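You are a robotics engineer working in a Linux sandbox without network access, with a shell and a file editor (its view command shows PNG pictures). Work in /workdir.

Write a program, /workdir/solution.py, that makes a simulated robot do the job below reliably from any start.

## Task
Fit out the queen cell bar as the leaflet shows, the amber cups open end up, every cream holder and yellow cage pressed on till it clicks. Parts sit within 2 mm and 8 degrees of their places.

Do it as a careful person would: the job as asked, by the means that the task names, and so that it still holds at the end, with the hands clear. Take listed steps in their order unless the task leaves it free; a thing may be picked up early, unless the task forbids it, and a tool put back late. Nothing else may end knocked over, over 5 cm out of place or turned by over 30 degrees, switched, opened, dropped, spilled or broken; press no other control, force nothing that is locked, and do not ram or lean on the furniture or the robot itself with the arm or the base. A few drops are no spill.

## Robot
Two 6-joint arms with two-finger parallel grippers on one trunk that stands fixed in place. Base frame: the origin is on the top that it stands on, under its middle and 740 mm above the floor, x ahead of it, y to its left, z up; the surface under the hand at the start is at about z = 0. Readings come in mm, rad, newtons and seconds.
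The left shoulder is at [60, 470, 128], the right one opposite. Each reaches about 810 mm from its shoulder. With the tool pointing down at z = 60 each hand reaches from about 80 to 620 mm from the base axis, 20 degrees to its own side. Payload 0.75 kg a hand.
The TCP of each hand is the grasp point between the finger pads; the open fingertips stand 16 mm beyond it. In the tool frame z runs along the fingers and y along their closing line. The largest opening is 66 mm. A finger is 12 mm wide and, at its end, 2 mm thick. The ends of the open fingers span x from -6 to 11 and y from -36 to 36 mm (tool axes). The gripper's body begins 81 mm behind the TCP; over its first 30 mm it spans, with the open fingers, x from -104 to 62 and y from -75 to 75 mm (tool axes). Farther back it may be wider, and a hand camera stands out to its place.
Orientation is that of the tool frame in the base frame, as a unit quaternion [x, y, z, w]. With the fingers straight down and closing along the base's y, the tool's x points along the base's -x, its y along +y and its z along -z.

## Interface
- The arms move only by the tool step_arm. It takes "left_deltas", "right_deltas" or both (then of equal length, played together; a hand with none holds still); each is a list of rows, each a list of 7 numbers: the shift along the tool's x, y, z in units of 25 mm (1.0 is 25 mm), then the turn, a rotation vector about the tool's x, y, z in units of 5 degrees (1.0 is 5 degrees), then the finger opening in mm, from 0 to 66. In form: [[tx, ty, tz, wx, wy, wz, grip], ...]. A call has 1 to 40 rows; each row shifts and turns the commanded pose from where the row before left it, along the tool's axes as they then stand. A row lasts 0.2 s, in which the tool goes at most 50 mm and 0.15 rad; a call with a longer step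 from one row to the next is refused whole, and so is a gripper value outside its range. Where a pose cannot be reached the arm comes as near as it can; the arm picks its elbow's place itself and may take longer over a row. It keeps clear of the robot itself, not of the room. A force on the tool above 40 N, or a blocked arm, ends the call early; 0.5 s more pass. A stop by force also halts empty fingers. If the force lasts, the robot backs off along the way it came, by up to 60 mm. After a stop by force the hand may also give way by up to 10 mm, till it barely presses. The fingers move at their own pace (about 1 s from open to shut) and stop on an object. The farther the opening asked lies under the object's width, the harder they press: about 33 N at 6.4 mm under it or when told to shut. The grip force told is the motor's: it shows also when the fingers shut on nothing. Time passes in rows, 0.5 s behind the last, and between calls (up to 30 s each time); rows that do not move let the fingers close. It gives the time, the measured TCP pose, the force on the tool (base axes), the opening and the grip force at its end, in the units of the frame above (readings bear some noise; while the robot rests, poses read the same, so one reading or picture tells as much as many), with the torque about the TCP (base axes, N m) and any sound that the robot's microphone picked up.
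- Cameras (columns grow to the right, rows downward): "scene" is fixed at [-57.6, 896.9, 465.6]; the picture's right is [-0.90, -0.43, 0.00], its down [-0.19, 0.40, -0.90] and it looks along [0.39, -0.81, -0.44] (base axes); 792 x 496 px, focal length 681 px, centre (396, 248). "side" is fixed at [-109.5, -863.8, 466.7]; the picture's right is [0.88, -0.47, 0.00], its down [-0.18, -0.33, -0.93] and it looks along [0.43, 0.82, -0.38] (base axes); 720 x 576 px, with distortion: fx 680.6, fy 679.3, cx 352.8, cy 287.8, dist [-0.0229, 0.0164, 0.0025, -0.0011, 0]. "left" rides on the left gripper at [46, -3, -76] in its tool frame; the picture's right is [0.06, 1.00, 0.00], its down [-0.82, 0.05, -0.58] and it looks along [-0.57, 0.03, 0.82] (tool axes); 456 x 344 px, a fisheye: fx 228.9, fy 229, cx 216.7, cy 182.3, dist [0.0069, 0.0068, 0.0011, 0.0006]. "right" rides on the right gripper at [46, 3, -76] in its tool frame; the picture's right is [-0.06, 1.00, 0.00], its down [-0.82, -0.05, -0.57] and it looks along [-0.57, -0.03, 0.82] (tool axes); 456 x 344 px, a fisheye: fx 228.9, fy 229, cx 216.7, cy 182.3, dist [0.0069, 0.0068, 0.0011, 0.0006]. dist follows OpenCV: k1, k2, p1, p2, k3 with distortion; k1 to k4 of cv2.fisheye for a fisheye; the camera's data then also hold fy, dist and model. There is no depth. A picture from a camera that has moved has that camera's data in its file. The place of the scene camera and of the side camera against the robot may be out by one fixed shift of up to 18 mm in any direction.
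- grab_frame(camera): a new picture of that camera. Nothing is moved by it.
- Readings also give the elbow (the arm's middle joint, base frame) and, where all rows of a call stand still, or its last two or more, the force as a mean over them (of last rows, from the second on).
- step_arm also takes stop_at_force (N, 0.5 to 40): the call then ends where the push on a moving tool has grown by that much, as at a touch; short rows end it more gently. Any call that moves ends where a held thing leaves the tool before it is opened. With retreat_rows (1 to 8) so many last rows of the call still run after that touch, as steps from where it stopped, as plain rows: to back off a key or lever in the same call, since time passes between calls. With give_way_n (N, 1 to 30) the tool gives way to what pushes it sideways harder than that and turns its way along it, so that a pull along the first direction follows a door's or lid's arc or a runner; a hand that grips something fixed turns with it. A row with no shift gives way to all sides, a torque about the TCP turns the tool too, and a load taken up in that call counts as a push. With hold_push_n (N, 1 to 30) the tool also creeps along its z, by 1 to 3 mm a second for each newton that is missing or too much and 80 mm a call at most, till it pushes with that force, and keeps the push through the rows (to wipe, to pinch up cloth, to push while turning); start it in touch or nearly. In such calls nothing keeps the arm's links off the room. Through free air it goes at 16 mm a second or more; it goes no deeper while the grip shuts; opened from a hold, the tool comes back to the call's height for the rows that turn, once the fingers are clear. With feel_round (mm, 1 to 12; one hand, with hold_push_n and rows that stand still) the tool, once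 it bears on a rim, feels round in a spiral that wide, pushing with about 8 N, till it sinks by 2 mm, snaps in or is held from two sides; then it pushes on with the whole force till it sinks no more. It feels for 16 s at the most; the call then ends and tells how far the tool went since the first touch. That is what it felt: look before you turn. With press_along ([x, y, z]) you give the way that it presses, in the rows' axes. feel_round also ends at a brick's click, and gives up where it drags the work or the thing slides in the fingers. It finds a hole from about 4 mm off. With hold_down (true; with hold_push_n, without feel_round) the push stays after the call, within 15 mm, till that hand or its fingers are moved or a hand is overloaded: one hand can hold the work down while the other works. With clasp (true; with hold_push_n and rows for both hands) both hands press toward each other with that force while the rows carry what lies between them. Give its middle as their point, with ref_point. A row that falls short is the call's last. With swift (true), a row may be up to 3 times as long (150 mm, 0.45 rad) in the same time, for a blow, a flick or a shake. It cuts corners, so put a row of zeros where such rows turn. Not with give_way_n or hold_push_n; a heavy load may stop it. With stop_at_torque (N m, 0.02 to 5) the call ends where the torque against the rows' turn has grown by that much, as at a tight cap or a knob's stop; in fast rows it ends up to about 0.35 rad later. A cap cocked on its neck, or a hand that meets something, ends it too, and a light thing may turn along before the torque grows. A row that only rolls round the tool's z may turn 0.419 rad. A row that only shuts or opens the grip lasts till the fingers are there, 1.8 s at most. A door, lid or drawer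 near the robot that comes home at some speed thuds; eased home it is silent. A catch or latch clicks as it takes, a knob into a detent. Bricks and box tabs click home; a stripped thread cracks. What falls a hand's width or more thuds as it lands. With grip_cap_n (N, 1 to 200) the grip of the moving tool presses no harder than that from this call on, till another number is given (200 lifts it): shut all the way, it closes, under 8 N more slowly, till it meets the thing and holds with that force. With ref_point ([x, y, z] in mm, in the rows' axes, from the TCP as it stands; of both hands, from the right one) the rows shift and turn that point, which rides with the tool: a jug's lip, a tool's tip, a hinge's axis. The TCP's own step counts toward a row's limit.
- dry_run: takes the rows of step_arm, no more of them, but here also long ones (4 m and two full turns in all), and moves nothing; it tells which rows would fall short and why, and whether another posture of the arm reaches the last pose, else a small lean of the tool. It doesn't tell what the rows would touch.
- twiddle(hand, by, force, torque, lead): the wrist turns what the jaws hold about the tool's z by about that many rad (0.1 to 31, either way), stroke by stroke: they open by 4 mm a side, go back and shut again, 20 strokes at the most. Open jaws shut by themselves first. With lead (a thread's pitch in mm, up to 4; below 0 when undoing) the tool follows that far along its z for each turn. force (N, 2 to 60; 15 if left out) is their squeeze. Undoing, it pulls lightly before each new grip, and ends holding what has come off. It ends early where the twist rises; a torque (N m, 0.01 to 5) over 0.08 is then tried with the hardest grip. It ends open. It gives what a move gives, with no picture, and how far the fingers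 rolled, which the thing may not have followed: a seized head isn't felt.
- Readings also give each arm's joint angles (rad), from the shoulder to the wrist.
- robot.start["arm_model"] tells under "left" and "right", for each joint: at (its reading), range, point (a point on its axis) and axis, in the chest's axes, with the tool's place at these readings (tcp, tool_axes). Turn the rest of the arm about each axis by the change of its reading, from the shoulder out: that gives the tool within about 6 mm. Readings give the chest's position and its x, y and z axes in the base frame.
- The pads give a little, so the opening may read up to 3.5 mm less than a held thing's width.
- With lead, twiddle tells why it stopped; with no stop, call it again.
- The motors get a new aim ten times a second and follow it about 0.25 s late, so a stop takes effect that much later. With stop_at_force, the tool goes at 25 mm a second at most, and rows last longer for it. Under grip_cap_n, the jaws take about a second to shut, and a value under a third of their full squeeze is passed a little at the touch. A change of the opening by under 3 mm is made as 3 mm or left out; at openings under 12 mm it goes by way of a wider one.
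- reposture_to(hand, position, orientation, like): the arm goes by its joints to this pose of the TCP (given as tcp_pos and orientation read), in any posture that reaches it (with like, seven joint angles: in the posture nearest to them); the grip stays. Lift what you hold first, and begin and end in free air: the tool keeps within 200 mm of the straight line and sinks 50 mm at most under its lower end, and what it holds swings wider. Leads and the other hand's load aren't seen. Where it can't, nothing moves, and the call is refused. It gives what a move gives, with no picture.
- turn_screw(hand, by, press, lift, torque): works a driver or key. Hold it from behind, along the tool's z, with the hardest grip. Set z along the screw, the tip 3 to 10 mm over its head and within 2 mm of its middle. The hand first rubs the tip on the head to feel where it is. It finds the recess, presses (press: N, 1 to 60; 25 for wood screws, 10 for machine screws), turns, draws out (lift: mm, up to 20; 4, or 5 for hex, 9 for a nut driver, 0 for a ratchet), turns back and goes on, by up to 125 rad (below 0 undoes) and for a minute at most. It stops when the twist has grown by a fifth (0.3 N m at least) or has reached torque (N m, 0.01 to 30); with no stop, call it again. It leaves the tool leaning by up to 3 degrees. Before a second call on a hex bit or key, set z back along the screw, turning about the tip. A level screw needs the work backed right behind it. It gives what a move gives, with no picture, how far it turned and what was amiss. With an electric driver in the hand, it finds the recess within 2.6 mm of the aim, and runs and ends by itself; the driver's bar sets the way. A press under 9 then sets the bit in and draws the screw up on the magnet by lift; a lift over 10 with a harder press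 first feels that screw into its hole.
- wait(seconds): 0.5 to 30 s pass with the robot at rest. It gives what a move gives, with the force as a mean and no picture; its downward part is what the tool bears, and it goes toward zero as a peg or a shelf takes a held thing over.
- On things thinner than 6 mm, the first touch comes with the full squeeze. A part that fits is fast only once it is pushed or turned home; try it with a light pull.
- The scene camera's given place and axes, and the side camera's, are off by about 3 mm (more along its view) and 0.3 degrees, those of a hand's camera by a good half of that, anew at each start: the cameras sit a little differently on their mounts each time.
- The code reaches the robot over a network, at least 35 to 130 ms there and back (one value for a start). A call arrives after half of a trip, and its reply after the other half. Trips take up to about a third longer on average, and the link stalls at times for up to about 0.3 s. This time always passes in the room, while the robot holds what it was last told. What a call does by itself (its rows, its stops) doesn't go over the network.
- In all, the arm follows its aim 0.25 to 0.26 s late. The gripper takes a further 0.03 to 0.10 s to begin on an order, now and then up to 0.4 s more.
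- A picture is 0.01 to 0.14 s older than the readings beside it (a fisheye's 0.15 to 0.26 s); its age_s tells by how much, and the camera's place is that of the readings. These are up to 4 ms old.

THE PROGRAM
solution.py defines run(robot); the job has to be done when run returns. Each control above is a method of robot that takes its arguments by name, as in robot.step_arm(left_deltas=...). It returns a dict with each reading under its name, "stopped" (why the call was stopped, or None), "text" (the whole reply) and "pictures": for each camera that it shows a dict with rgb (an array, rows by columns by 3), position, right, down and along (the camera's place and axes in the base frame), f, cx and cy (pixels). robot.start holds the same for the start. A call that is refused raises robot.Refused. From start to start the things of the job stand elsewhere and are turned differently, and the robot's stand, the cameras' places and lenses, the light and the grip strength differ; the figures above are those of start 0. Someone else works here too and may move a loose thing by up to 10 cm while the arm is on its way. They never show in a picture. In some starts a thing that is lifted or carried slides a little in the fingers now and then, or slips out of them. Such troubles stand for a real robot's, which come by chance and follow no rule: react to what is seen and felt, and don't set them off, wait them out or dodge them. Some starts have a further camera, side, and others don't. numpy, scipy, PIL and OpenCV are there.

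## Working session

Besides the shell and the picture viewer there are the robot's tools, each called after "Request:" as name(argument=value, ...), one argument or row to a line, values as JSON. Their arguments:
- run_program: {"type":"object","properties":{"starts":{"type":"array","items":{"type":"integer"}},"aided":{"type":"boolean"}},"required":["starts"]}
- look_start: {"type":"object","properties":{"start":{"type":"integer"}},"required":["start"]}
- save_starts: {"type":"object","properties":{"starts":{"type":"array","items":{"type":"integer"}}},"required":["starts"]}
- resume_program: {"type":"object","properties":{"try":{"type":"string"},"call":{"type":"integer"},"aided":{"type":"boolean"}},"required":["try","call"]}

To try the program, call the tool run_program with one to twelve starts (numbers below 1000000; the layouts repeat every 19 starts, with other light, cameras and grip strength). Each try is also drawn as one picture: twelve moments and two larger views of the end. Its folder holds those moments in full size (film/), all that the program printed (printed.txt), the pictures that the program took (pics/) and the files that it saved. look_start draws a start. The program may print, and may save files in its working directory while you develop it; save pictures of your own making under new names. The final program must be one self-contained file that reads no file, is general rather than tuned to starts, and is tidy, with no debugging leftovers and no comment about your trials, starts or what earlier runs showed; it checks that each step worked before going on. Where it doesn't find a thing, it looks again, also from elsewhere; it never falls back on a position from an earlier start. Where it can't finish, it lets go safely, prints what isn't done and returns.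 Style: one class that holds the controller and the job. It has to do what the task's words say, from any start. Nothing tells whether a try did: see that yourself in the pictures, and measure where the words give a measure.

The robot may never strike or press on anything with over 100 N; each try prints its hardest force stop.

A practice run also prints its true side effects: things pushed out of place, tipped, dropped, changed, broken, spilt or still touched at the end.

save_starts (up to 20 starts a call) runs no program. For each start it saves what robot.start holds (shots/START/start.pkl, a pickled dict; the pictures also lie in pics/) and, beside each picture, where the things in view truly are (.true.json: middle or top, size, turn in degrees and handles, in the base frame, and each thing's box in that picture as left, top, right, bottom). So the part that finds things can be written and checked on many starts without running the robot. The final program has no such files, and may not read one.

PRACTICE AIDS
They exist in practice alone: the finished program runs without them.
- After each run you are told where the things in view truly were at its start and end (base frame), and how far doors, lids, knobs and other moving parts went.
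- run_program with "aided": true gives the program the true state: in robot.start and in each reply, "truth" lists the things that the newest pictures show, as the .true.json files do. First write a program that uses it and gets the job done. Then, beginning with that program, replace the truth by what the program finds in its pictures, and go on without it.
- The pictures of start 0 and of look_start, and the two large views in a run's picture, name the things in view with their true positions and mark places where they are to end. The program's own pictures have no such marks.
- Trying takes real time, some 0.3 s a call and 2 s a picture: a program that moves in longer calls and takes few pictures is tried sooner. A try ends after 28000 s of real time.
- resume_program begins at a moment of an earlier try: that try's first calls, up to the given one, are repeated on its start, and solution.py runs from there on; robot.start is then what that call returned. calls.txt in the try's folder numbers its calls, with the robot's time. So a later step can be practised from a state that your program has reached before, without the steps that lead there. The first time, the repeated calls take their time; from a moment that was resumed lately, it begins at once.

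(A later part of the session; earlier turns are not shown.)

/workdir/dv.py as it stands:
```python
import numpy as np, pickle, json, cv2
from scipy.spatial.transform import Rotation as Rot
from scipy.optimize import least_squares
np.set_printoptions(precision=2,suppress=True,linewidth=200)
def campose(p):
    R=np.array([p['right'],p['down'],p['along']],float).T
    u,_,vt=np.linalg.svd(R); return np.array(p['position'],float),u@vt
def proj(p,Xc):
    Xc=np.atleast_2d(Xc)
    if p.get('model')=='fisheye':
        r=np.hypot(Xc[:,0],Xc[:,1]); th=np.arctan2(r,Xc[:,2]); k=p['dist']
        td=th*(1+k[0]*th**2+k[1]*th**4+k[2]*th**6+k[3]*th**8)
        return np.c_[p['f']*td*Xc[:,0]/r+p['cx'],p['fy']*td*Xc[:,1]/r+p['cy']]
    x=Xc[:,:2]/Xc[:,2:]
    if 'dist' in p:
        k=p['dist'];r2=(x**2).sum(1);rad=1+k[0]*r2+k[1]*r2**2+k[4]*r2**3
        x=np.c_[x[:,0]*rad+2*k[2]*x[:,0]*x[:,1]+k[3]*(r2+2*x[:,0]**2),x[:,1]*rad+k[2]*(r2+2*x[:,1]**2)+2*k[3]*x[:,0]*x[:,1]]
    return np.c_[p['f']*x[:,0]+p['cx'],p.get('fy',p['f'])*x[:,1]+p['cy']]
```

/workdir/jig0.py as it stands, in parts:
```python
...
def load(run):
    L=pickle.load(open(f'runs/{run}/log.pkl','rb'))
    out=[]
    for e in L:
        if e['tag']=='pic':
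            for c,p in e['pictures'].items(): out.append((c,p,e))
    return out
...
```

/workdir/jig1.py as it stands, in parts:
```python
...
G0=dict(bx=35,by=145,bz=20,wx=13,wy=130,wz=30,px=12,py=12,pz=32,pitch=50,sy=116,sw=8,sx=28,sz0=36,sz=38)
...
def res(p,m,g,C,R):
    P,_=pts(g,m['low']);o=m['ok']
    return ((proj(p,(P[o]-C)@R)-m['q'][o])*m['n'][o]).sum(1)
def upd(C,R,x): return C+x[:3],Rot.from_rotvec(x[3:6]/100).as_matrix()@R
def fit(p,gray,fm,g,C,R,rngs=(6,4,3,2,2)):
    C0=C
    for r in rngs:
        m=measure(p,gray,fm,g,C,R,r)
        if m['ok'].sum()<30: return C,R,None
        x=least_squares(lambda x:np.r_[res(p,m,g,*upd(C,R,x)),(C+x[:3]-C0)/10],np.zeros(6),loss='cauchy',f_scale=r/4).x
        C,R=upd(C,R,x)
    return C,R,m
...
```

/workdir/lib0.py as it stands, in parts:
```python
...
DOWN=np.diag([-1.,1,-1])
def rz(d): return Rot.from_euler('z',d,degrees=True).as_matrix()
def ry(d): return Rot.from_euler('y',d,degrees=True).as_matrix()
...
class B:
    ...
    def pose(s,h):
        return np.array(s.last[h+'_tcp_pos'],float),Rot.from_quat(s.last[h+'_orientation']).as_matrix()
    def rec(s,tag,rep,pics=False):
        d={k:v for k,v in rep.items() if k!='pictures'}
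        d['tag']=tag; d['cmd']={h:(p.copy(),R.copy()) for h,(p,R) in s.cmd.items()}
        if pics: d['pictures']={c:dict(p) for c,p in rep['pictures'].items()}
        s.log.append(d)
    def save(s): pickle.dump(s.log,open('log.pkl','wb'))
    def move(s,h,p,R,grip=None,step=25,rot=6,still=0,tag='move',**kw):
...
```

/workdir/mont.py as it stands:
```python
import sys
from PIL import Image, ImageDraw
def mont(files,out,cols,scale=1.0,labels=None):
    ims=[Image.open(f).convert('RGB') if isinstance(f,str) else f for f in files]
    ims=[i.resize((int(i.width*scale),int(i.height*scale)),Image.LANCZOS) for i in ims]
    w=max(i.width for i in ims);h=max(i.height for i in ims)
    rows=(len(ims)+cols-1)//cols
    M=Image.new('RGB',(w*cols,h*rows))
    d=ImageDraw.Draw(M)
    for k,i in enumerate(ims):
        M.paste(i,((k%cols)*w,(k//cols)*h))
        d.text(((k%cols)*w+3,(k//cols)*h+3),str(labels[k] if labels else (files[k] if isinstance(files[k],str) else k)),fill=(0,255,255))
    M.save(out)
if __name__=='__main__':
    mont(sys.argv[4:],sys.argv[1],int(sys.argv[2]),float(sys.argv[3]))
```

```bash
cd /workdir && cat > jig2.py <<'E'
from jig1 import *
np.seterr(all='ignore')
D=pickle.load(open('D1.pkl','rb'))
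g=dict(G0);keys=[k for k in g if k not in('pitch','sz0')]
for it in range(5):
    H=0;b=0;rr=[]
    for d in D:
        if d['n']<80: continue
        p=d['p'];gray=p['rgb'][...,1].astype(np.float32)
        d['C'],d['R'],m=fit(p,gray,d['fm'],g,d['C'],d['R'],(3,2))
        if m is None: d['n']=0;continue
        d['m']=m;r=res(p,m,g,d['C'],d['R']);d['rms']=np.median(abs(r));rr.append(d['rms']);d['n']=m['ok'].sum()
        Jp=np.array([(res(p,m,g,*upd(d['C'],d['R'],1e-3*np.eye(6)[i]))-r)/1e-3 for i in range(6)]).T
        Jg=np.array([(res(p,m,{**g,k:g[k]+1e-3,**({'sz0':g['sz0']+1e-3} if k=='sz' else {})},d['C'],d['R'])-r)/1e-3 for k in keys]).T
        w=1/np.sqrt(1+(r/.4)**2);Jp*=w[:,None];Jg*=w[:,None];r=r*w
        Pm=np.eye(len(r))-Jp@np.linalg.pinv(Jp)
        H=H+Jg.T@Pm@Jg;b=b+Jg.T@Pm@r
    dx=-np.linalg.solve(H+1e-3*np.eye(len(keys)),b)
    for k,x in zip(keys,dx): g[k]+=x
    g['sz0']=g['sz']-2
    print(np.median(rr),{k:round(float(v),2) for k,v in g.items()})
pickle.dump((g,D),open('D2.pkl','wb'))
from PIL import Image
from mont import mont
ims=[]
for d in D[0:72:12]:
    im=cv2.resize(d['p']['rgb'],None,fx=2,fy=2,interpolation=cv2.INTER_CUBIC);m=d['m']
    for u,o in zip(m['uv'],m['ok']):
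        if o: cv2.circle(im,tuple(((u+.5)*2-.5).round().astype(int)),1,(0,255,255),-1)
    ims.append(Image.fromarray(im))
mont(ims[:4],'v/a.png',2,1)
E
time python3 jig2.py
```

```text
0.28922990405923577 {'bx': 34.61, 'by': 144.49, 'bz': 20.47, 'wx': 12.95, 'wy': 129.94, 'wz': 30.57, 'px': 12.0, 'py': 12.15, 'pz': 32.31, 'pitch': 50.0, 'sy': 115.85, 'sw': 7.93, 'sx': 27.73, 'sz0': 35.82, 'sz': 37.82}
0.27362470215408957 {'bx': 34.36, 'by': 144.13, 'bz': 20.71, 'wx': 12.9, 'wy': 129.81, 'wz': 31.08, 'px': 12.0, 'py': 12.24, 'pz': 32.65, 'pitch': 50.0, 'sy': 115.74, 'sw': 7.9, 'sx': 27.5, 'sz0': 35.65, 'sz': 37.65}
0.25369293772516 {'bx': 34.26, 'by': 143.98, 'bz': 20.6, 'wx': 12.86, 'wy': 129.72, 'wz': 31.48, 'px': 12.0, 'py': 12.29, 'pz': 32.98, 'pitch': 50.0, 'sy': 115.7, 'sw': 7.88, 'sx': 27.38, 'sz0': 35.33, 'sz': 37.33}
0.2518913640224174 {'bx': 34.31, 'by': 144.09, 'bz': 20.04, 'wx': 12.86, 'wy': 129.7, 'wz': 31.7, 'px': 12.0, 'py': 12.33, 'pz': 33.13, 'pitch': 50.0, 'sy': 115.77, 'sw': 7.86, 'sx': 27.39, 'sz0': 34.64, 'sz': 36.64}
0.22146836598321223 {'bx': 34.34, 'by': 144.19, 'bz': 19.55, 'wx': 12.89, 'wy': 129.69, 'wz': 31.73, 'px': 12.0, 'py': 12.35, 'pz': 33.08, 'pitch': 50.0, 'sy': 115.87, 'sw': 7.83, 'sx': 27.49, 'sz0': 33.91, 'sz': 35.91}
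real	0m28.825s
user	0m30.099s
sys	0m0.448s
```

View /workdir/v/a.png

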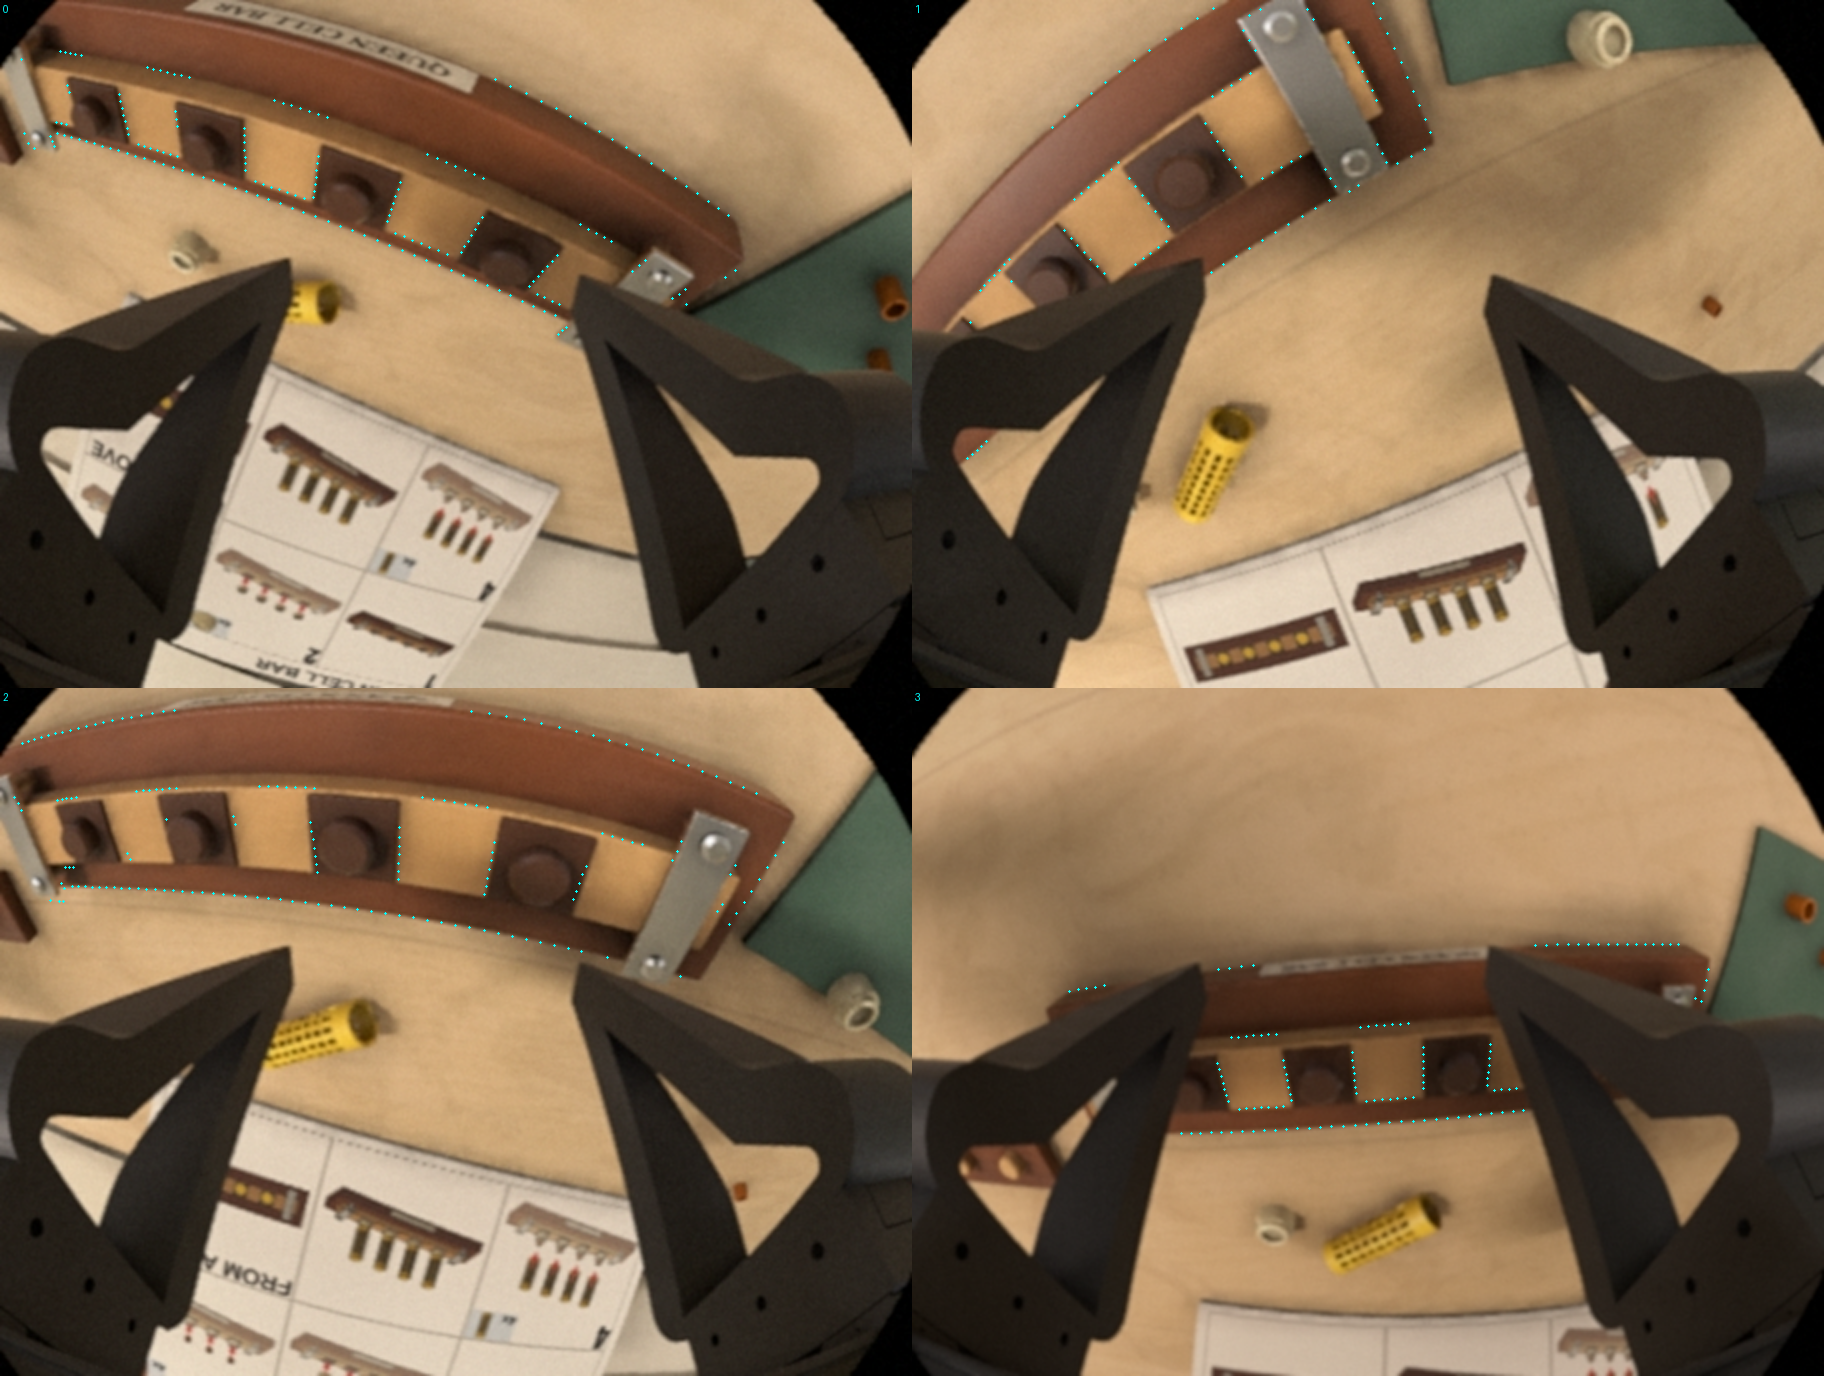

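```bash
cd /workdir && sed -i 's/for it in range(5):/g.update(bz=18,wz=30,pz=32,sz=33,sz0=31)\nfor it in range(12):/; s/d\[.C.\],d\[.R.\],(3,2))/d["C"],d["R"],(7,5,3) if it<5 else (4,2))/' jig2.py && time python3 jig2.py
```

```text
0.2892598626563942 {'bx': 34.59, 'by': 144.53, 'bz': 18.67, 'wx': 12.98, 'wy': 129.8, 'wz': 30.95, 'px': 12.0, 'py': 12.24, 'pz': 32.42, 'pitch': 50.0, 'sy': 116.0, 'sw': 7.92, 'sx': 27.87, 'sz0': 31.73, 'sz': 33.73}
0.21890987930477376 {'bx': 34.42, 'by': 144.33, 'bz': 18.94, 'wx': 12.99, 'wy': 129.72, 'wz': 31.32, 'px': 12.0, 'py': 12.32, 'pz': 32.63, 'pitch': 50.0, 'sy': 116.01, 'sw': 7.88, 'sx': 27.83, 'sz0': 32.08, 'sz': 34.08}
0.19692063242382019 {'bx': 34.35, 'by': 144.24, 'bz': 19.08, 'wx': 13.02, 'wy': 129.69, 'wz': 31.48, 'px': 12.0, 'py': 12.35, 'pz': 32.74, 'pitch': 50.0, 'sy': 116.01, 'sw': 7.85, 'sx': 27.81, 'sz0': 32.27, 'sz': 34.27}
0.187606991624167 {'bx': 34.32, 'by': 144.19, 'bz': 19.17, 'wx': 13.04, 'wy': 129.67, 'wz': 31.55, 'px': 12.0, 'py': 12.36, 'pz': 32.8, 'pitch': 50.0, 'sy': 116.02, 'sw': 7.83, 'sx': 27.8, 'sz0': 32.39, 'sz': 34.39}
0.19132581914460764 {'bx': 34.3, 'by': 144.18, 'bz': 19.2, 'wx': 13.05, 'wy': 129.67, 'wz': 31.58, 'px': 12.0, 'py': 12.37, 'pz': 32.81, 'pitch': 50.0, 'sy': 116.02, 'sw': 7.81, 'sx': 27.8, 'sz0': 32.45, 'sz': 34.45}
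0.1725732612105359 {'bx': 34.29, 'by': 144.16, 'bz': 19.22, 'wx': 13.08, 'wy': 129.67, 'wz': 31.58, 'px': 12.0, 'py': 12.37, 'pz': 32.82, 'pitch': 50.0, 'sy': 116.02, 'sw': 7.8, 'sx': 27.78, 'sz0': 32.49, 'sz': 34.49}
0.1723995723344398 {'bx': 34.28, 'by': 144.14, 'bz': 19.24, 'wx': 13.09, 'wy': 129.66, 'wz': 31.58, 'px': 12.0, 'py': 12.37, 'pz': 32.82, 'pitch': 50.0, 'sy': 116.02, 'sw': 7.79, 'sx': 27.77, 'sz0': 32.52, 'sz': 34.52}
0.1734174191439422 {'bx': 34.27, 'by': 144.13, 'bz': 19.26, 'wx': 13.11, 'wy': 129.66, 'wz': 31.58, 'px': 12.0, 'py': 12.37, 'pz': 32.83, 'pitch': 50.0, 'sy': 116.01, 'sw': 7.79, 'sx': 27.77, 'sz0': 32.54, 'sz': 34.54}
0.1722953955267876 {'bx': 34.27, 'by': 144.12, 'bz': 19.28, 'wx': 13.11, 'wy': 129.66, 'wz': 31.58, 'px': 12.0, 'py': 12.37, 'pz': 32.83, 'pitch': 50.0, 'sy': 116.01, 'sw': 7.78, 'sx': 27.76, 'sz0': 32.55, 'sz': 34.55}
0.17307852072799534 {'bx': 34.27, 'by': 144.11, 'bz': 19.28, 'wx': 13.12, 'wy': 129.66, 'wz': 31.58, 'px': 12.0, 'py': 12.37, 'pz': 32.83, 'pitch': 50.0, 'sy': 116.01, 'sw': 7.78, 'sx': 27.76, 'sz0': 32.55, 'sz': 34.55}
0.17217284130439042 {'bx': 34.26, 'by': 144.11, 'bz': 19.29, 'wx': 13.12, 'wy': 129.66, 'wz': 31.58, 'px': 12.0, 'py': 12.37, 'pz': 32.83, 'pitch': 50.0, 'sy': 116.02, 'sw': 7.78, 'sx': 27.76, 'sz0': 32.55, 'sz': 34.55}
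0.17195066689424104 {'bx': 34.26, 'by': 144.11, 'bz': 19.3, 'wx': 13.12, 'wy': 129.66, 'wz': 31.58, 'px': 12.0, 'py': 12.37, 'pz': 32.83, 'pitch': 50.0, 'sy': 116.02, 'sw': 7.78, 'sx': 27.75, 'sz0': 32.55, 'sz': 34.55}
real	1m3.536s
user	1m10.115s
sys	0m0.548s
```

```bash
cd /workdir && cat > kin.py <<'E'
from dv import *
AM=pickle.load(open('shots/0/start.pkl','rb'))['arm_model']
IDX=[0,1,3,4,5,6]
def fk(am,q):
    # returns p,R, joint points, axes (base frame)
    R=np.eye(3);t=np.zeros(3);P=[];A=[]
    for j,i in enumerate(IDX):
        a=np.array(am['axis'][i]);a=a/np.linalg.norm(a);c=np.array(am['point'][i])+[0,0,128]
        P.append(R@c+t);A.append(R@a)
        Q=Rot.from_rotvec(a*(q[j]-am['at'][i])).as_matrix()
        t=R@(c-Q@c)+t;R=R@Q
    u,_,vt=np.linalg.svd(np.array(am['tool_axes']).T)
    return R@(np.array(am['tcp'])+[0,0,128])+t,R@u@vt,np.array(P),np.array(A)
def rd(e,c): return np.array(e[c+'_tcp_pos']),Rot.from_quat(e[c+'_orientation']).as_matrix(),np.array(e[c+'_joint angles'])[IDX]
E
python3 -c "
from kin import *
for c in('left','right'):
    p,R,P,A=fk(AM[c],np.zeros(6));print(c,p,R,P,A,sep='\n')
g,D=pickle.load(open('D2.pkl','rb'))
for d in D[:72:4]:
    p,R,q=rd(d['e'],d['c']);p2,R2,_,_=fk(AM[d['c']],q)
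    C0=d['C0']+[*d['J'],0]
    E=d['R']@d['R0'].T
    Ct=R.T@(C0-p);tcp=d['C']+[*d['J'],0]-E@R@Ct
    print(d['c'],int(d['n']),'%.2f'%d['rms'],p2-p,Ct,'dTCP',tcp-p,'rot(tool)',R.T@Rot.from_matrix(E).as_rotvec(degrees=True),q)
"

```

```text
left
[119.48 469.97 927.79]
[[ 1.  0. -0.]
 [-0.  1.  0.]
 [ 0. -0.  1.]]
[[ 60.   470.    80.  ]
 [ 60.   470.   128.  ]
 [119.58 469.99 428.05]
 [119.56 470.   627.97]
 [119.52 470.02 728.05]
 [119.57 470.02 832.87]]
[[ 0.  0. -1.]
 [-0.  1.  0.]
 [-0.  1. -0.]
 [ 0. -0. -1.]
 [-0.  1. -0.]
 [ 0. -0. -1.]]
right
[ 119.38 -469.94  927.79]
[[ 1. -0. -0.]
 [ 0.  1.  0.]
 [ 0. -0.  1.]]
[[  60.   -470.     80.  ]
 [  60.   -470.    128.  ]
 [ 119.51 -470.    428.01]
 [ 119.48 -470.01  627.98]
 [ 119.45 -470.02  728.05]
 [ 119.44 -469.99  832.77]]
[[ 0.  0.  1.]
 [ 0.  1.  0.]
 [ 0.  1.  0.]
 [-0.  0.  1.]
 [-0.  1. -0.]
 [-0.  0.  1.]]
left 194 0.14 [-0.16 -0.41 -0.13] [ 46.96  -2.29 -77.13] dTCP [13.53  0.82 -0.26] rot(tool) [-0.18 -1.36 -5.74] [ 1.27  0.31  1.75 -0.59  0.92  1.8 ]
left 106 0.13 [-0.35 -0.21 -0.18] [ 47.28  -2.37 -76.7 ] dTCP [15.   -0.02  0.51] rot(tool) [-0.7  -0.77 -6.07] [ 1.11  0.38  1.56 -0.06  1.32  0.99]
left 138 0.14 [0.29 0.13 0.48] [ 47.22  -2.34 -76.89] dTCP [14.52  0.96 -0.05] rot(tool) [-0.42 -1.07 -5.83] [1.1  0.47 1.41 0.12 1.18 1.1 ]
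left 114 0.17 [-0.16 -0.74  0.5 ] [ 47.2   -2.73 -76.7 ] dTCP [13.84  0.4   0.44] rot(tool) [-0.48 -0.83 -6.17] [ 1.05  0.47  1.41 -0.26  1.33  0.48]
left 241 0.20 [-0.53 -0.21 -0.64] [ 47.47  -2.77 -76.85] dTCP [15.19  1.16  0.21] rot(tool) [-0.74 -0.36 -5.89] [1.02 0.59 1.19 0.06 1.25 0.7 ]
left 169 0.13 [-0.16  0.2  -0.23] [ 47.4   -2.38 -76.35] dTCP [15.36  0.25  1.07] rot(tool) [-0.42 -0.48 -5.95] [1.02 0.53 1.29 0.04 1.43 1.09]
left 191 0.20 [-0.22  0.03 -0.65] [ 47.1   -2.51 -76.87] dTCP [2.5  1.59 1.42] rot(tool) [-0.33 -7.41 -4.93] [ 1.12  0.34  1.65 -0.28  0.9   1.21]
left 187 0.23 [-0.13 -0.    0.12] [ 46.76  -1.77 -76.24] dTCP [15.74  0.48  0.49] rot(tool) [-0.57  0.15 -5.7 ] [1.   0.73 0.95 0.07 1.56 1.33]
left 135 0.47 [-0.14  0.1   0.42] [ 47.44  -2.2  -77.06] dTCP [ 8.48  2.01 -5.16] rot(tool) [ 1.49 -6.47 -5.89] [ 1.15  0.48  1.39 -0.17  1.24  1.14]
right 131 0.14 [-0.03  0.33  0.26] [ 45.79   2.86 -76.62] dTCP [ 9.84 -3.13  5.36] rot(tool) [-1.79  3.17  0.92] [1.17 0.59 1.17 0.02 1.42 1.18]
right 164 0.16 [-0.42  0.16  0.29] [ 46.15   2.98 -76.19] dTCP [ 9.32 -3.87  3.11] rot(tool) [-1.76  2.61  1.82] [ 1.2   0.52  1.3  -0.15  1.28  0.96]
right 167 0.20 [ 0.26 -0.29  0.34] [ 45.86   2.67 -76.4 ] dTCP [ 9.7  -2.13  2.7 ] rot(tool) [-0.41  4.36  0.77] [ 1.03  0.6   1.18 -0.2   1.55  1.3 ]
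right 201 0.15 [-0.16  0.24  0.61] [ 46.31   2.48 -76.6 ] dTCP [14.32 -2.91  4.02] rot(tool) [-1.39 -1.06  3.  ] [ 1.08  0.1   2.02  0.28  0.53 -0.03]
right 190 0.19 [-0.08  0.02 -0.87] [ 46.31   2.75 -76.07] dTCP [ 8.95 -2.43  3.16] rot(tool) [-1.94  3.35  0.76] [ 1.06  0.62  1.13 -0.16  1.56  0.98]
right 144 0.14 [0.2  0.15 0.27] [ 46.51   2.65 -76.49] dTCP [10.09  0.16  5.29] rot(tool) [-1.25  3.5   0.85] [1.09 0.48 1.37 0.04 1.49 1.2 ]
right 122 0.27 [-0.29  0.17 -0.04] [ 46.3    3.06 -76.51] dTCP [ 30.39  -1.07 -18.99] rot(tool) [ 2.57 22.41 -2.22] [0.86 0.7  1.   0.09 1.67 1.1 ]
right 165 0.14 [0.03 0.42 0.73] [ 46.02   2.73 -76.2 ] dTCP [ 9.33 -3.2   4.39] rot(tool) [-2.58  2.18  1.48] [ 1.17  0.53  1.27 -0.08  1.34  0.7 ]
right 208 0.23 [ 0.03  0.26 -0.2 ] [ 46.24   2.81 -76.5 ] dTCP [13.52 -0.88  8.41] rot(tool) [-3.65  3.16  1.14] [0.93 0.56 1.24 0.24 1.36 0.64]
```

```bash
cd /workdir && cat > cal1.py <<'E'
from kin import *
from jig1 import *
np.seterr(all='ignore')
g,D=pickle.load(open('D2.pkl','rb'))
def fk0(c,q):
    s=1 if c=='left' else -1
    P0=np.array([[60,470*s,80],[60,470*s,128],[119.5,470*s,428],[119.5,470*s,628],[119.5,470*s,728],[119.5,470*s,833.]])
    A0=np.array([[0,0,-s],[0,1,0],[0,1,0],[0,0,-s],[0,1,0],[0,0,-s]],float)
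    R=np.eye(3);t=np.zeros(3);P=[];A=[]
    for a,c_,x in zip(A0,P0,q):
        P.append(R@c_+t);A.append(R@a)
        Q=Rot.from_rotvec(a*x).as_matrix();t=R@(c_-Q@c_)+t;R=R@Q
    return R@np.array([119.5,470*s,927.8])+t,R,np.array(P),np.array(A)
def grav(p,R,P,A):
    M=[(.8,P[1]*.4+P[2]*.6,2),(.7,P[2]*.5+P[4]*.5,3),(.8,p-R[:,2]*110,6)]
    tau=np.zeros(6)
    for m,x,n in M:
        tau[:n]+=(np.cross(x-P[:n],[0,0,-9.81*m/1000])*A[:n]).sum(1)
    return tau
for d in D:
    p,R,q=rd(d['e'],d['c']);d['q']=q;d['fk']=fk0(d['c'],q);d['tau']=grav(*d['fk']);d['Cr']=d['C0']+[*d['J'],0]
def basis(d):
    p,R,P,A=d['fk'];C=d['Cr'];cols=[]
    for j in range(6): cols.append(np.r_[np.cross(A[j],C-P[j]),A[j]*57.3]/57.3)
    for j in (1,2,3,4): cols.append(cols[j]*d['tau'][j])
    for j in range(3): cols.append(np.r_[R[:,j],0,0,0])
    for j in range(3): cols.append(np.r_[0,0,0,R[:,j]])
    return np.array(cols).T
def pred(d,x,jig):
    p,R,P,A=d['fk'];dq=np.radians(x[:6]+np.r_[0,x[6:10]*d['tau'][1:5],0])
    p2,R2,_,_=fk0(d['c'],d['q']+dq)
    Ct=R.T@(d['Cr']-p)+x[10:13];Rc=Rot.from_rotvec(np.radians(x[13:16])).as_matrix()@R.T@d['R0']
    Q=Rot.from_euler('z',jig[2],degrees=True).as_matrix()
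    return Q.T@(p2+R2@Ct-[jig[0],jig[1],jig[3]]),Q.T@R2@Rc
def pres(d,C,R):
    # residual as motion of the point on the jig seen + rotation
    E=d['R']@R.T;return np.r_[d['C']+E@(np.array([0,C[1]*.7,30])-C)-[0,C[1]*.7,30],Rot.from_matrix(E).as_rotvec(degrees=True)]
if __name__=='__main__':
  SIG=np.r_[[3]*6,[1]*4,[2]*3,[.3]*3]
  for run in('004_start0','004_start19','004_start1'):
    DD=[d for d in D if d['run']==run]
    z=np.r_[np.zeros(32),DD[0]['J'],0,0]
    for it in range(3):
        G=[d for d in DD if d['n']>100 and d['rms']<.25]
        f=lambda z:np.concatenate([pres(d,*pred(d,z[:16] if d['c']=='left' else z[16:32],z[32:]))*[1,1,1,2,1,2] for d in G]+[z[:16]/SIG*.5,z[16:32]/SIG*.5,z[35:]/2])
        z=least_squares(f,z,loss='cauchy',f_scale=1,max_nfev=12).x
        if it<2:
          for d in DD:
            C,R=pred(d,z[:16] if d['c']=='left' else z[16:32],z[32:])
            d['C'],d['R'],m=fit(d['p'],d['p']['rgb'][...,1].astype(np.float32),d['fm'],g,C,R,(6,4,3,2,2))
            d['m']=m;d['n']=0 if m is None else m['ok'].sum();d['rms']=np.median(abs(res(d['p'],m,g,d['C'],d['R']))) if m else 9
    print(run,len(G),'jig',z[32:]);print(' L',z[:16]);print(' R',z[16:32])
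    for c in('left','right'):
        r=np.array([pres(d,*pred(d,z[:16] if d['c']=='left' else z[16:32],z[32:])) for d in G if d['c']==c])
        print(' ',c,'rms',np.sqrt((r**2).mean(0)),'max',abs(r).max(0))
    for d in DD: d['z']=z
  pickle.dump((g,D),open('D3.pkl','wb'))
E
time python3 cal1.py
```

```text
004_start0 49 jig [300.07   1.57  -0.     5.95]
 L [-0.09 -0.18 -0.28 -0.14  0.62  5.84  0.    0.02 -0.02 -0.11  0.97  0.23 -3.41 -0.18 -0.4  -0.03]
 R [-1.16 -1.39 -1.05  4.05  1.22 -0.59  0.03  0.29  0.77 -0.05  0.33  0.71 -0.56  0.19 -0.3  -0.02]
  left rms [0.88 0.61 0.97 0.28 1.32 0.15] max [3.56 1.76 2.76 0.93 6.13 0.32]
  right rms [0.53 0.71 0.86 0.3  0.49 0.15] max [1.4  2.45 3.74 1.12 1.34 0.34]
004_start19 57 jig [300.05   1.69  -0.09   5.56]
 L [-0.05 -0.57  0.28 -0.01  0.45  5.79  0.02 -0.04  0.14 -0.18 -0.85  1.22 -0.17  0.01 -0.24 -0.06]
 R [-1.36 -0.83 -0.91  4.28  1.49 -0.78  0.01  0.15  0.34 -0.49  0.86  1.37 -1.03 -0.09 -0.19 -0.03]
  left rms [0.83 0.32 0.64 0.21 1.35 0.12] max [3.72 0.92 1.85 0.59 6.78 0.32]
  right rms [0.44 0.32 0.55 0.23 0.46 0.15] max [1.5  0.78 1.46 0.59 0.99 0.37]
004_start1 57 jig [296.66  -0.16  -0.05   4.46]
 L [ 0.08  0.15 -0.59 -0.08  1.23  0.94 -0.03  0.15 -0.21 -0.13  0.13 -0.43 -1.11 -0.15 -0.43  0.  ]
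 R [ 0.22 -0.21  0.22 -0.72  1.55  2.29 -0.02 -0.17 -0.05 -0.3  -0.77 -0.4   0.33 -0.04 -0.19  0.03]
  left rms [0.98 0.53 0.81 0.19 1.64 0.18] max [4.15 2.14 2.23 0.44 6.98 0.56]
  right rms [0.47 0.46 0.69 0.18 0.39 0.1 ] max [1.76 1.71 2.75 0.51 0.95 0.21]
real	0m46.845s
user	0m52.107s
sys	0m0.263s
```

```bash
cd /workdir && cat > fr.py <<'E'
from cal1 import *
import sys
def ik(c,p,R,q):
    for i in range(8):
        p2,R2,P,A=fk0(c,q)
        J=np.r_[np.cross(A,p2-P).T,A.T]
        q=q+np.linalg.solve(J,np.r_[p-p2,Rot.from_matrix(R@R2.T).as_rotvec()])
    return q
import matplotlib
E
python3 -c "import matplotlib" ; cat > fr.py <<'E'
from cal1 import *
import sys
def ik(c,p,R,q):
    for i in range(8):
        p2,R2,P,A=fk0(c,q)
        J=np.r_[np.cross(A,p2-P).T,A.T]
        q=q+np.linalg.solve(J,np.r_[p-p2,Rot.from_matrix(R@R2.T).as_rotvec()])
    return q
if __name__=='__main__':
  for run in ('004_start0','004_start19','004_start1'):
    L=pickle.load(open(f'runs/{run}/log.pkl','rb'))
    for c in('left','right'):
        rows=[];qp=None
        for e in L:
            if e['tag']=='pic':continue
            p,R,q=rd(e,c);qc=ik(c,*e['cmd'][c],q);qm=ik(c,p,R,q)
            if qp is not None and abs(qc-qp).max()>1e-3:
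                f=fk0(c,qm);J=np.r_[np.cross(f[3],f[0]-f[2]).T/1000,f[3].T]
                rows.append(np.r_[qc-qm,qc-qp,grav(*f),J.T@np.r_[e[c+'_ft_force'],e[c+'_moment']]])
            qp=qc
        r=np.array(rows);print(run,c)
        for j in range(6):
            o=abs(r[:,6+j])>.06
            X=np.c_[np.ones(o.sum()),np.sign(r[o,6+j])];y=r[o,j]*1000
            k=np.linalg.lstsq(X,y,rcond=None)[0]
            X2=np.c_[np.ones(len(r)),r[:,18+j]];k2=np.linalg.lstsq(X2,r[:,j]*1000,rcond=None)[0]
            print('  j',j,'n',o.sum(),'off,dead mrad',k,'sd %.2f'%np.std(y-X@k),'| vs torque',k2,'sd %.2f'%np.std(r[:,j]*1000-X2@k2),'grav %.2f'%r[:,12+j].mean())
E
python3 fr.py
```

```text
004_start0 left
  j 0 n 30 off,dead mrad [2.33 3.72] sd 2.48 | vs torque [ 2.25 -4.42] sd 4.12 grav 0.00
  j 1 n 34 off,dead mrad [-8.37  7.34] sd 4.89 | vs torque [-11.96   7.  ] sd 8.58 grav 6.10
  j 2 n 34 off,dead mrad [2.49 5.28] sd 7.47 | vs torque [ 2.8  -2.54] sd 7.20 grav 3.30
  j 3 n 28 off,dead mrad [3.17 0.9 ] sd 3.57 | vs torque [  3.08 -10.3 ] sd 5.02 grav 0.03
  j 4 n 34 off,dead mrad [-1.11  2.32] sd 5.42 | vs torque [-0.87 -0.56] sd 5.69 grav 0.01
  j 5 n 37 off,dead mrad [-2.49  6.62] sd 3.44 | vs torque [ -2.29 -70.36] sd 3.88 grav 0.00
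004_start0 right
  j 0 n 30 off,dead mrad [-1.32  2.56] sd 3.92 | vs torque [-1.94 -0.44] sd 4.46 grav 0.00
  j 1 n 32 off,dead mrad [2.63 9.85] sd 4.63 | vs torque [-0.19  5.8 ] sd 10.21 grav 6.33
  j 2 n 34 off,dead mrad [-7.59  7.5 ] sd 4.44 | vs torque [-7.02 -3.39] sd 4.09 grav 3.30
  j 3 n 31 off,dead mrad [3.93 2.72] sd 4.78 | vs torque [ 3.45 -4.53] sd 5.68 grav 0.03
  j 4 n 35 off,dead mrad [2.05 2.13] sd 4.65 | vs torque [1.77 1.52] sd 4.42 grav 0.01
  j 5 n 35 off,dead mrad [-5.79  7.52] sd 5.49 | vs torque [ -5.74 -70.15] sd 6.07 grav -0.00
004_start19 left
  j 0 n 30 off,dead mrad [-0.55  3.34] sd 2.94 | vs torque [-0.58 -5.38] sd 4.12 grav 0.00
  j 1 n 34 off,dead mrad [-8.54  7.61] sd 5.85 | vs torque [-13.23   9.39] sd 9.26 grav 6.10
  j 2 n 34 off,dead mrad [1.91 7.45] sd 9.61 | vs torque [ 2.45 -3.79] sd 8.63 grav 3.30
  j 3 n 28 off,dead mrad [7.76 0.17] sd 4.17 | vs torque [ 7.27 -9.26] sd 4.80 grav 0.04
  j 4 n 34 off,dead mrad [-0.53  2.79] sd 6.14 | vs torque [-0.6   0.49] sd 6.67 grav 0.01
  j 5 n 37 off,dead mrad [-6.47  7.19] sd 4.24 | vs torque [ -5.95 -84.44] sd 3.87 grav 0.00
004_start19 right
  j 0 n 30 off,dead mrad [-1.87  2.57] sd 3.76 | vs torque [-2.39 -4.79] sd 3.98 grav 0.00
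  j 1 n 32 off,dead mrad [1.85 9.45] sd 6.02 | vs torque [-0.19  3.74] sd 10.83 grav 6.33
  j 2 n 34 off,dead mrad [-4.91  6.31] sd 9.76 | vs torque [-4.69 -3.64] sd 8.30 grav 3.30
  j 3 n 31 off,dead mrad [5.3 2.7] sd 6.27 | vs torque [ 5.11 -6.79] sd 6.67 grav 0.03
  j 4 n 35 off,dead mrad [0.73 1.92] sd 5.76 | vs torque [0.22 1.14] sd 5.88 grav 0.01
  j 5 n 35 off,dead mrad [-6.92  6.47] sd 6.77 | vs torque [ -6.55 -64.05] sd 6.98 grav -0.00
004_start1 left
  j 0 n 30 off,dead mrad [0.93 4.13] sd 3.03 | vs torque [ 1.51 -5.5 ] sd 4.87 grav 0.00
  j 1 n 34 off,dead mrad [-11.27   7.31] sd 6.68 | vs torque [-14.72   6.82] sd 9.94 grav 6.10
  j 2 n 33 off,dead mrad [1.89 7.38] sd 10.29 | vs torque [ 1.49 -2.95] sd 10.29 grav 3.30
  j 3 n 28 off,dead mrad [7.29 1.26] sd 3.94 | vs torque [  6.99 -14.36] sd 4.63 grav 0.04
  j 4 n 34 off,dead mrad [-0.97  2.33] sd 6.00 | vs torque [-0.78 -0.18] sd 6.25 grav 0.01
  j 5 n 37 off,dead mrad [-3.97  6.45] sd 4.18 | vs torque [ -4.05 -68.87] sd 4.38 grav 0.00
004_start1 right
  j 0 n 30 off,dead mrad [-3.49  4.87] sd 3.70 | vs torque [-3.7  -8.17] sd 5.38 grav 0.00
  j 1 n 32 off,dead mrad [-18.12   7.41] sd 8.39 | vs torque [-19.94   4.86] sd 11.01 grav 6.40
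  j 2 n 34 off,dead mrad [1.55 3.67] sd 12.79 | vs torque [ 1.75 -2.38] sd 11.83 grav 3.28
  j 3 n 31 off,dead mrad [19.06  3.1 ] sd 3.84 | vs torque [18.75 -1.73] sd 5.07 grav 0.04
  j 4 n 35 off,dead mrad [-4.11  1.51] sd 8.04 | vs torque [-4.2   0.41] sd 7.95 grav 0.00
  j 5 n 35 off,dead mrad [-11.22   5.94] sd 5.08 | vs torque [-12.04 -71.93] sd 5.90 grav -0.00Traceback (most recent call last):
  File "<string>", line 1, in <module>
    import matplotlib
ModuleNotFoundError: No module named 'matplotlib'
```

```bash
cd /workdir && cat > lib1.py <<'E'
import sys
_out=open('out.txt','w')
def print(*a): _out.write(' '.join(str(x) for x in a)+'\n');_out.flush()
np.set_printoptions(precision=2,suppress=True,linewidth=200)
IDX=[0,1,3,4,5,6]
def fk0(c,q):
    s=1 if c=='left' else -1
    P0=np.array([[60,470*s,80],[60,470*s,128],[119.5,470*s,428],[119.5,470*s,628],[119.5,470*s,728],[119.5,470*s,833.]])
    A0=np.array([[0,0,-s],[0,1,0],[0,1,0],[0,0,-s],[0,1,0],[0,0,-s]],float)
    R=np.eye(3);t=np.zeros(3);P=[];A=[]
    for a,c_,x in zip(A0,P0,q):
        P.append(R@c_+t);A.append(R@a)
        Q=Rot.from_rotvec(a*x).as_matrix();t=R@(c_-Q@c_)+t;R=R@Q
    return R@np.array([119.5,470*s,927.8])+t,R,np.array(P),np.array(A)
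def ik(c,p,R,q):
    for i in range(10):
        p2,R2,P,A=fk0(c,q)
        J=np.r_[np.cross(A,p2-P).T,A.T]
        q=q+np.clip(np.linalg.solve(J,np.r_[p-p2,Rot.from_matrix(R@R2.T).as_rotvec()]),-.4,.4)
    return q
def qm(b,h): return ik(h,*b.pose(h),np.array(b.last[h+'_joint angles'])[IDX])
def repo(b,h,p,R):
    t=time.time();t0=b.last['t']
    b.last=b.r.reposture_to(hand=h,position=[float(x) for x in p],orientation=[float(x) for x in Rot.from_matrix(R).as_quat()],like=b.last[h+'_joint angles'])
    b.cmd[h]=(np.array(p,float),R);b.rec('repo',b.last)
    print('repo',h,b.pose(h)[0]-p,'dt',b.last['t']-t0,'real',time.time()-t,b.last['stopped'])
E
cat > e3.py <<'E'
def run(robot):
    b=B(robot)
    rng=np.random.default_rng(1)
    try:
        for h,sg in (('left',1),('right',-1)):
            o='right' if h=='left' else 'left'
            repo(b,o,[300,-sg*420,250],DOWN)
            for k,(p,R) in enumerate((([300,sg*20,130],DOWN),([250,sg*250,120],rz(30)@DOWN@ry(20)))):
                repo(b,h,p,R)
                if k==0: print(b.last['text'])
                q0=ik(h,np.array(p,float),R,qm(b,h));qc=q0.copy()
                for i in range(40):
                    amp=[.04,.02,.01,.005][i%4]
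                    qn=(q0+rng.uniform(-1,1,6)*amp) if i%4==0 else qc+rng.uniform(-1,1,6)*amp
                    qa=qm(b,h)
                    b.move(h,*fk0(h,qn)[:2],step=[10,3][i//20],still=2*(i%2),tag='j')
                    print('  dq',(qn-qc)*1e3,'moved',(qm(b,h)-qa)*1e3,'e',(qn-qm(b,h))*1e3);qc=qn
    finally: b.save()
E
cat lib0.py lib1.py e3.py > solution.py
```

```text
(no output)
```

Request:
run_program(
  starts=[1],
)

```text
start 1: the program ran to its end; ended at 228 s after 166 calls; force stops 0; side effects: none; picture: runs/005_start1/film.png
truly, at the start (base frame, mm): amber cell cup middle [279.0, 399.0, 12.0], turned -100.0 degrees; amber cell cup middle [558.0, 266.0, 7.0], turned -80.0 degrees; amber cell cup middle [262.0, 300.0, 12.0], turned -100.0 degrees; amber cell cup middle [447.0, 248.0, 7.0], turned 115.0 degrees; cream cup holder middle [322.0, 407.0, 13.0], turned 140.0 degrees; yellow roller cage middle [465.0, -151.0, 12.0], turned -60.0 degrees; cream cup holder middle [408.0, 444.0, 8.0], turned 156.0 degrees; yellow roller cage middle [424.0, -214.0, 12.0], turned 166.0 degrees; cream cup holder middle [321.0, 290.0, 13.0], turned -100.0 degrees; yellow roller cage middle [200.0, -342.0, 12.0], turned 32.0 degrees; cream cup holder middle [376.0, -55.0, 8.0], turned -54.0 degrees; yellow roller cage middle [260.0, -412.0, 11.0], turned -67.0 degrees; green parts board middle [296.0, 320.0, 3.0], turned -100.0 degrees; peg board middle [277.0, -272.0, 11.0], turned -87.0 degrees
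truly, at the end (base frame, mm): amber cell cup middle [279.0, 399.0, 12.0], turned -100.0 degrees; amber cell cup middle [558.0, 266.0, 7.0], turned -80.0 degrees; amber cell cup middle [262.0, 300.0, 12.0], turned -100.0 degrees; amber cell cup middle [447.0, 248.0, 7.0], turned 115.0 degrees; cream cup holder middle [322.0, 407.0, 13.0], turned 140.0 degrees; yellow roller cage middle [465.0, -151.0, 12.0], turned -60.0 degrees; cream cup holder middle [408.0, 444.0, 8.0], turned 156.0 degrees; yellow roller cage middle [424.0, -214.0, 12.0], turned 166.0 degrees; cream cup holder middle [321.0, 290.0, 13.0], turned -100.0 degrees; yellow roller cage middle [200.0, -342.0, 12.0], turned 32.0 degrees; cream cup holder middle [376.0, -55.0, 8.0], turned -54.0 degrees; yellow roller cage middle [260.0, -412.0, 11.0], turned -67.0 degrees; peg board middle [277.0, -272.0, 11.0], turned -87.0 degrees; green parts board middle [296.0, 320.0, 3.0], turned -100.0 degrees; leaflet middle [655.0, -101.0, 133.0], turned -93.0 degrees
```

```bash
cd /workdir; ls runs; grep -n repo runs/005_start1/out.txt; sed -n 3,26p runs/005_start1/out.txt | grep -i -v -E "^(left|right)_|chest"; grep dq runs/005_start1/out.txt | sed -n '1,12p;25,36p' | sed 's/  */ /g'
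```

```text
002_start16
003_start0
004_start0
004_start1
004_start19
005_start1
1:repo right [ 2.4 -0.8 -4. ] dt 1.2 real 0.3503446578979492 None
2:repo left [-2.3  4.4 -9.9] dt 1.7 real 0.5428562164306641 None
102:repo left [-0.7 -0.3 -5.3] dt 2.0 real 0.5562636852264404 None
183:repo left [-2.  -1.9 -9.6] dt 1.4000000000000057 real 0.5674331188201904 None
184:repo right [-2.5 -3.8 -8.7] dt 1.8999999999999915 real 0.6002132892608643 None
284:repo right [-1.3  0.2 -7. ] dt 1.8000000000000114 real 0.79290771484375 None
t: 2.9
j left t 4.1 cmd [297.6   8.3 120.1] err [-0.4  3.3 -9.5] [1.5 0.5 0.1] F [-3.1, 6.1, -0.4] op 66.0 None real 0.3
  dq [  0.95  36.04 -28.47  35.89 -15.05  -6.13] moved [ -0.09  42.3  -41.03  32.65 -11.1    3.08] e [  0.42 -12.79  -9.69   4.99  -3.77  -1.97]
j left t 5.3 cmd [293.7   9.1 121.3] err [ 0.5  3.9 -9.9] [1.6 1.  0.4] F [-4.8, 8.7, -2.4] op 66.0 None real 0.3
  dq [ 13.11  -3.63   1.98 -18.9   10.14   1.53] moved [  7.81   1.27  -4.81 -10.17  18.37   0.92] e [  5.72 -17.69  -2.9   -3.74 -11.99  -1.36]
j left t 6.2 cmd [296.5   8.  119.5] err [ 0.5  2.2 -8.1] [1.  0.4 0.3] F [-1.0, 1.4, 1.3] op 66.0 None real 0.4
 dq [ 0.95 36.04 -28.47 35.89 -15.05 -6.13] moved [ -0.09 42.3 -41.03 32.65 -11.1 3.08] e [ 0.42 -12.79 -9.69 4.99 -3.77 -1.97]
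 dq [ 13.11 -3.63 1.98 -18.9 10.14 1.53] moved [ 7.81 1.27 -4.81 -10.17 18.37 0.92] e [ 5.72 -17.69 -2.9 -3.74 -11.99 -1.36]
 dq [-3.41 5.77 -3.94 -0.93 -7.32 -1.94] moved [ -0.04 -0.04 -0.3 -5.81 -18.58 0.27] e [ 2.36 -11.88 -6.54 1.15 -0.73 -3.56]
 dq [-2.97 -2.38 2.5 -2.2 -0.15 4.81] moved [ 0.17 -0.17 0.62 -2.71 0.38 0.4 ] e [ -0.78 -14.08 -4.65 1.66 -1.26 0.84]
 dq [ 29.25 -17.81 31.21 -31.72 -14.77 39.33] moved [ 21.82 2.53 20.52 -24.73 -13.47 30.15] e [ 6.65 -34.43 6.04 -5.33 -2.55 10.02]
 dq [ 0.64 -15.37 4.94 11.07 4.52 16.69] moved [ 0.89 -9.85 4.75 5.62 7.82 14.27] e [ 6.4 -39.95 6.23 0.12 -5.85 12.44]
 dq [-9.21 0.57 -0.81 -8.75 2.83 7.05] moved [ 0.29 -2.11 4.03 -6.12 -2.66 12.91] e [ -3.09 -37.26 1.39 -2.51 -0.36 6.59]
 dq [ 0.93 -2.4 3.4 0.09 0.11 2.53] moved [-0.25 -3.74 7.84 -0.01 -4.1 -0.2 ] e [ -1.91 -35.92 -3.05 -2.4 3.84 9.31]
 dq [-57.46 24.78 3.84 38.41 -4.98 -39.68] moved [-52.97 -2.25 4.69 31.28 0.46 -24.18] e [-6.4 -8.88 -3.9 4.73 -1.59 -6.19]
 dq [-12.35 -16.74 14.21 14.45 15.06 -1.12] moved [-13.64 0.52 9.16 16.01 15.16 -5.22] e [ -5.11 -26.14 1.15 3.17 -1.69 -2.09]
 dq [-4.52 -9.86 2.91 4.4 6.71 -4.36] moved [-3.49 -1.55 4.24 5.78 7.44 -1.98] e [ -6.14 -34.45 -0.18 1.78 -2.42 -4.47]
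 dq [-2.85 1.39 3.05 4.64 -3.49 -0.18] moved [-1.41 -1.21 1.8 2.63 -1.33 -1.72] e [ -7.57 -31.84 1.07 3.79 -4.59 -2.93]
 dq [ -2.16 2.01 -27.46 34.67 14.59 -25.24] moved [ -0.12 -1.34 -20.28 32.16 16.44 -17.05] e [ 1.99 -12.11 -17.25 4.12 -1.31 -7.14]
 dq [ 18.6 -3.93 -8.19 13.88 -15.02 9.34] moved [ 13.11 -0.06 -4.08 16.33 -21.41 -0.53] e [ 7.48 -15.99 -21.36 1.67 5.08 2.73]
 dq [-6.24 -2.15 -5.36 6.82 -2.2 9.49] moved [-0.17 1.86 -5.72 8.16 1.41 1.19] e [ 1.41 -20. -21. 0.34 1.47 11.03]
 dq [ 1.25 1.94 0.22 -1.91 -1.04 4.41] moved [-0.36 0.02 -2.69 0.96 0.85 3.63] e [ 3.02 -18.08 -18.09 -2.54 -0.42 11.81]
 dq [-38. 20.4 50.4 -51.51 27.54 -4.69] moved [-32.23 8.25 37.84 -47.92 24.12 8. ] e [-2.75 -5.93 -5.52 -6.12 2.99 -0.87]
 dq [ -4.74 0.15 -19.33 -0.26 18.86 -8.58] moved [-2.1 2.81 -5.68 -6.27 17.79 -3.6 ] e [ -5.39 -8.59 -19.18 -0.11 4.07 -5.85]
 dq [ 4.96 -1.14 -5.81 8.1 -9.66 -3.93] moved [-0.64 1.41 -8.16 1.14 -3.96 -4.75] e [ 0.21 -11.14 -16.84 6.85 -1.64 -5.03]
 dq [ 4.99 -2.38 3.49 1.06 3.06 1.3 ] moved [ 0.02 0.92 -1.62 4.47 0.9 -0.37] e [ 5.18 -14.44 -11.73 3.44 0.52 -3.36]
 dq [ 7.71 -14.82 -36.89 -1.94 -33.83 18.9 ] moved [ 7.33 -0.15 -39.21 2.33 -25.91 9.1 ] e [ 5.55 -29.12 -9.41 -0.84 -7.4 6.43]
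 dq [-14.9 -11.1 2.48 -4.49 11.67 4.21] moved [-2.14 -3.03 -1.37 -3.67 6.95 4.11] e [ -7.2 -37.19 -5.56 -1.66 -2.69 6.53]
 dq [ 7.23 4.65 2.04 -4.25 5.66 -4.97] moved [ 0.48 -0.73 0.4 -2.08 8.3 0.59] e [ -0.46 -31.81 -3.93 -3.83 -5.34 0.96]
 dq [-4.25 4.63 0.4 2.74 0.29 1.12] moved [ -0.52 -1.34 1.84 -1.44 -10.4 -0.36] e [ -4.19 -25.85 -5.36 0.35 5.36 2.44]
```

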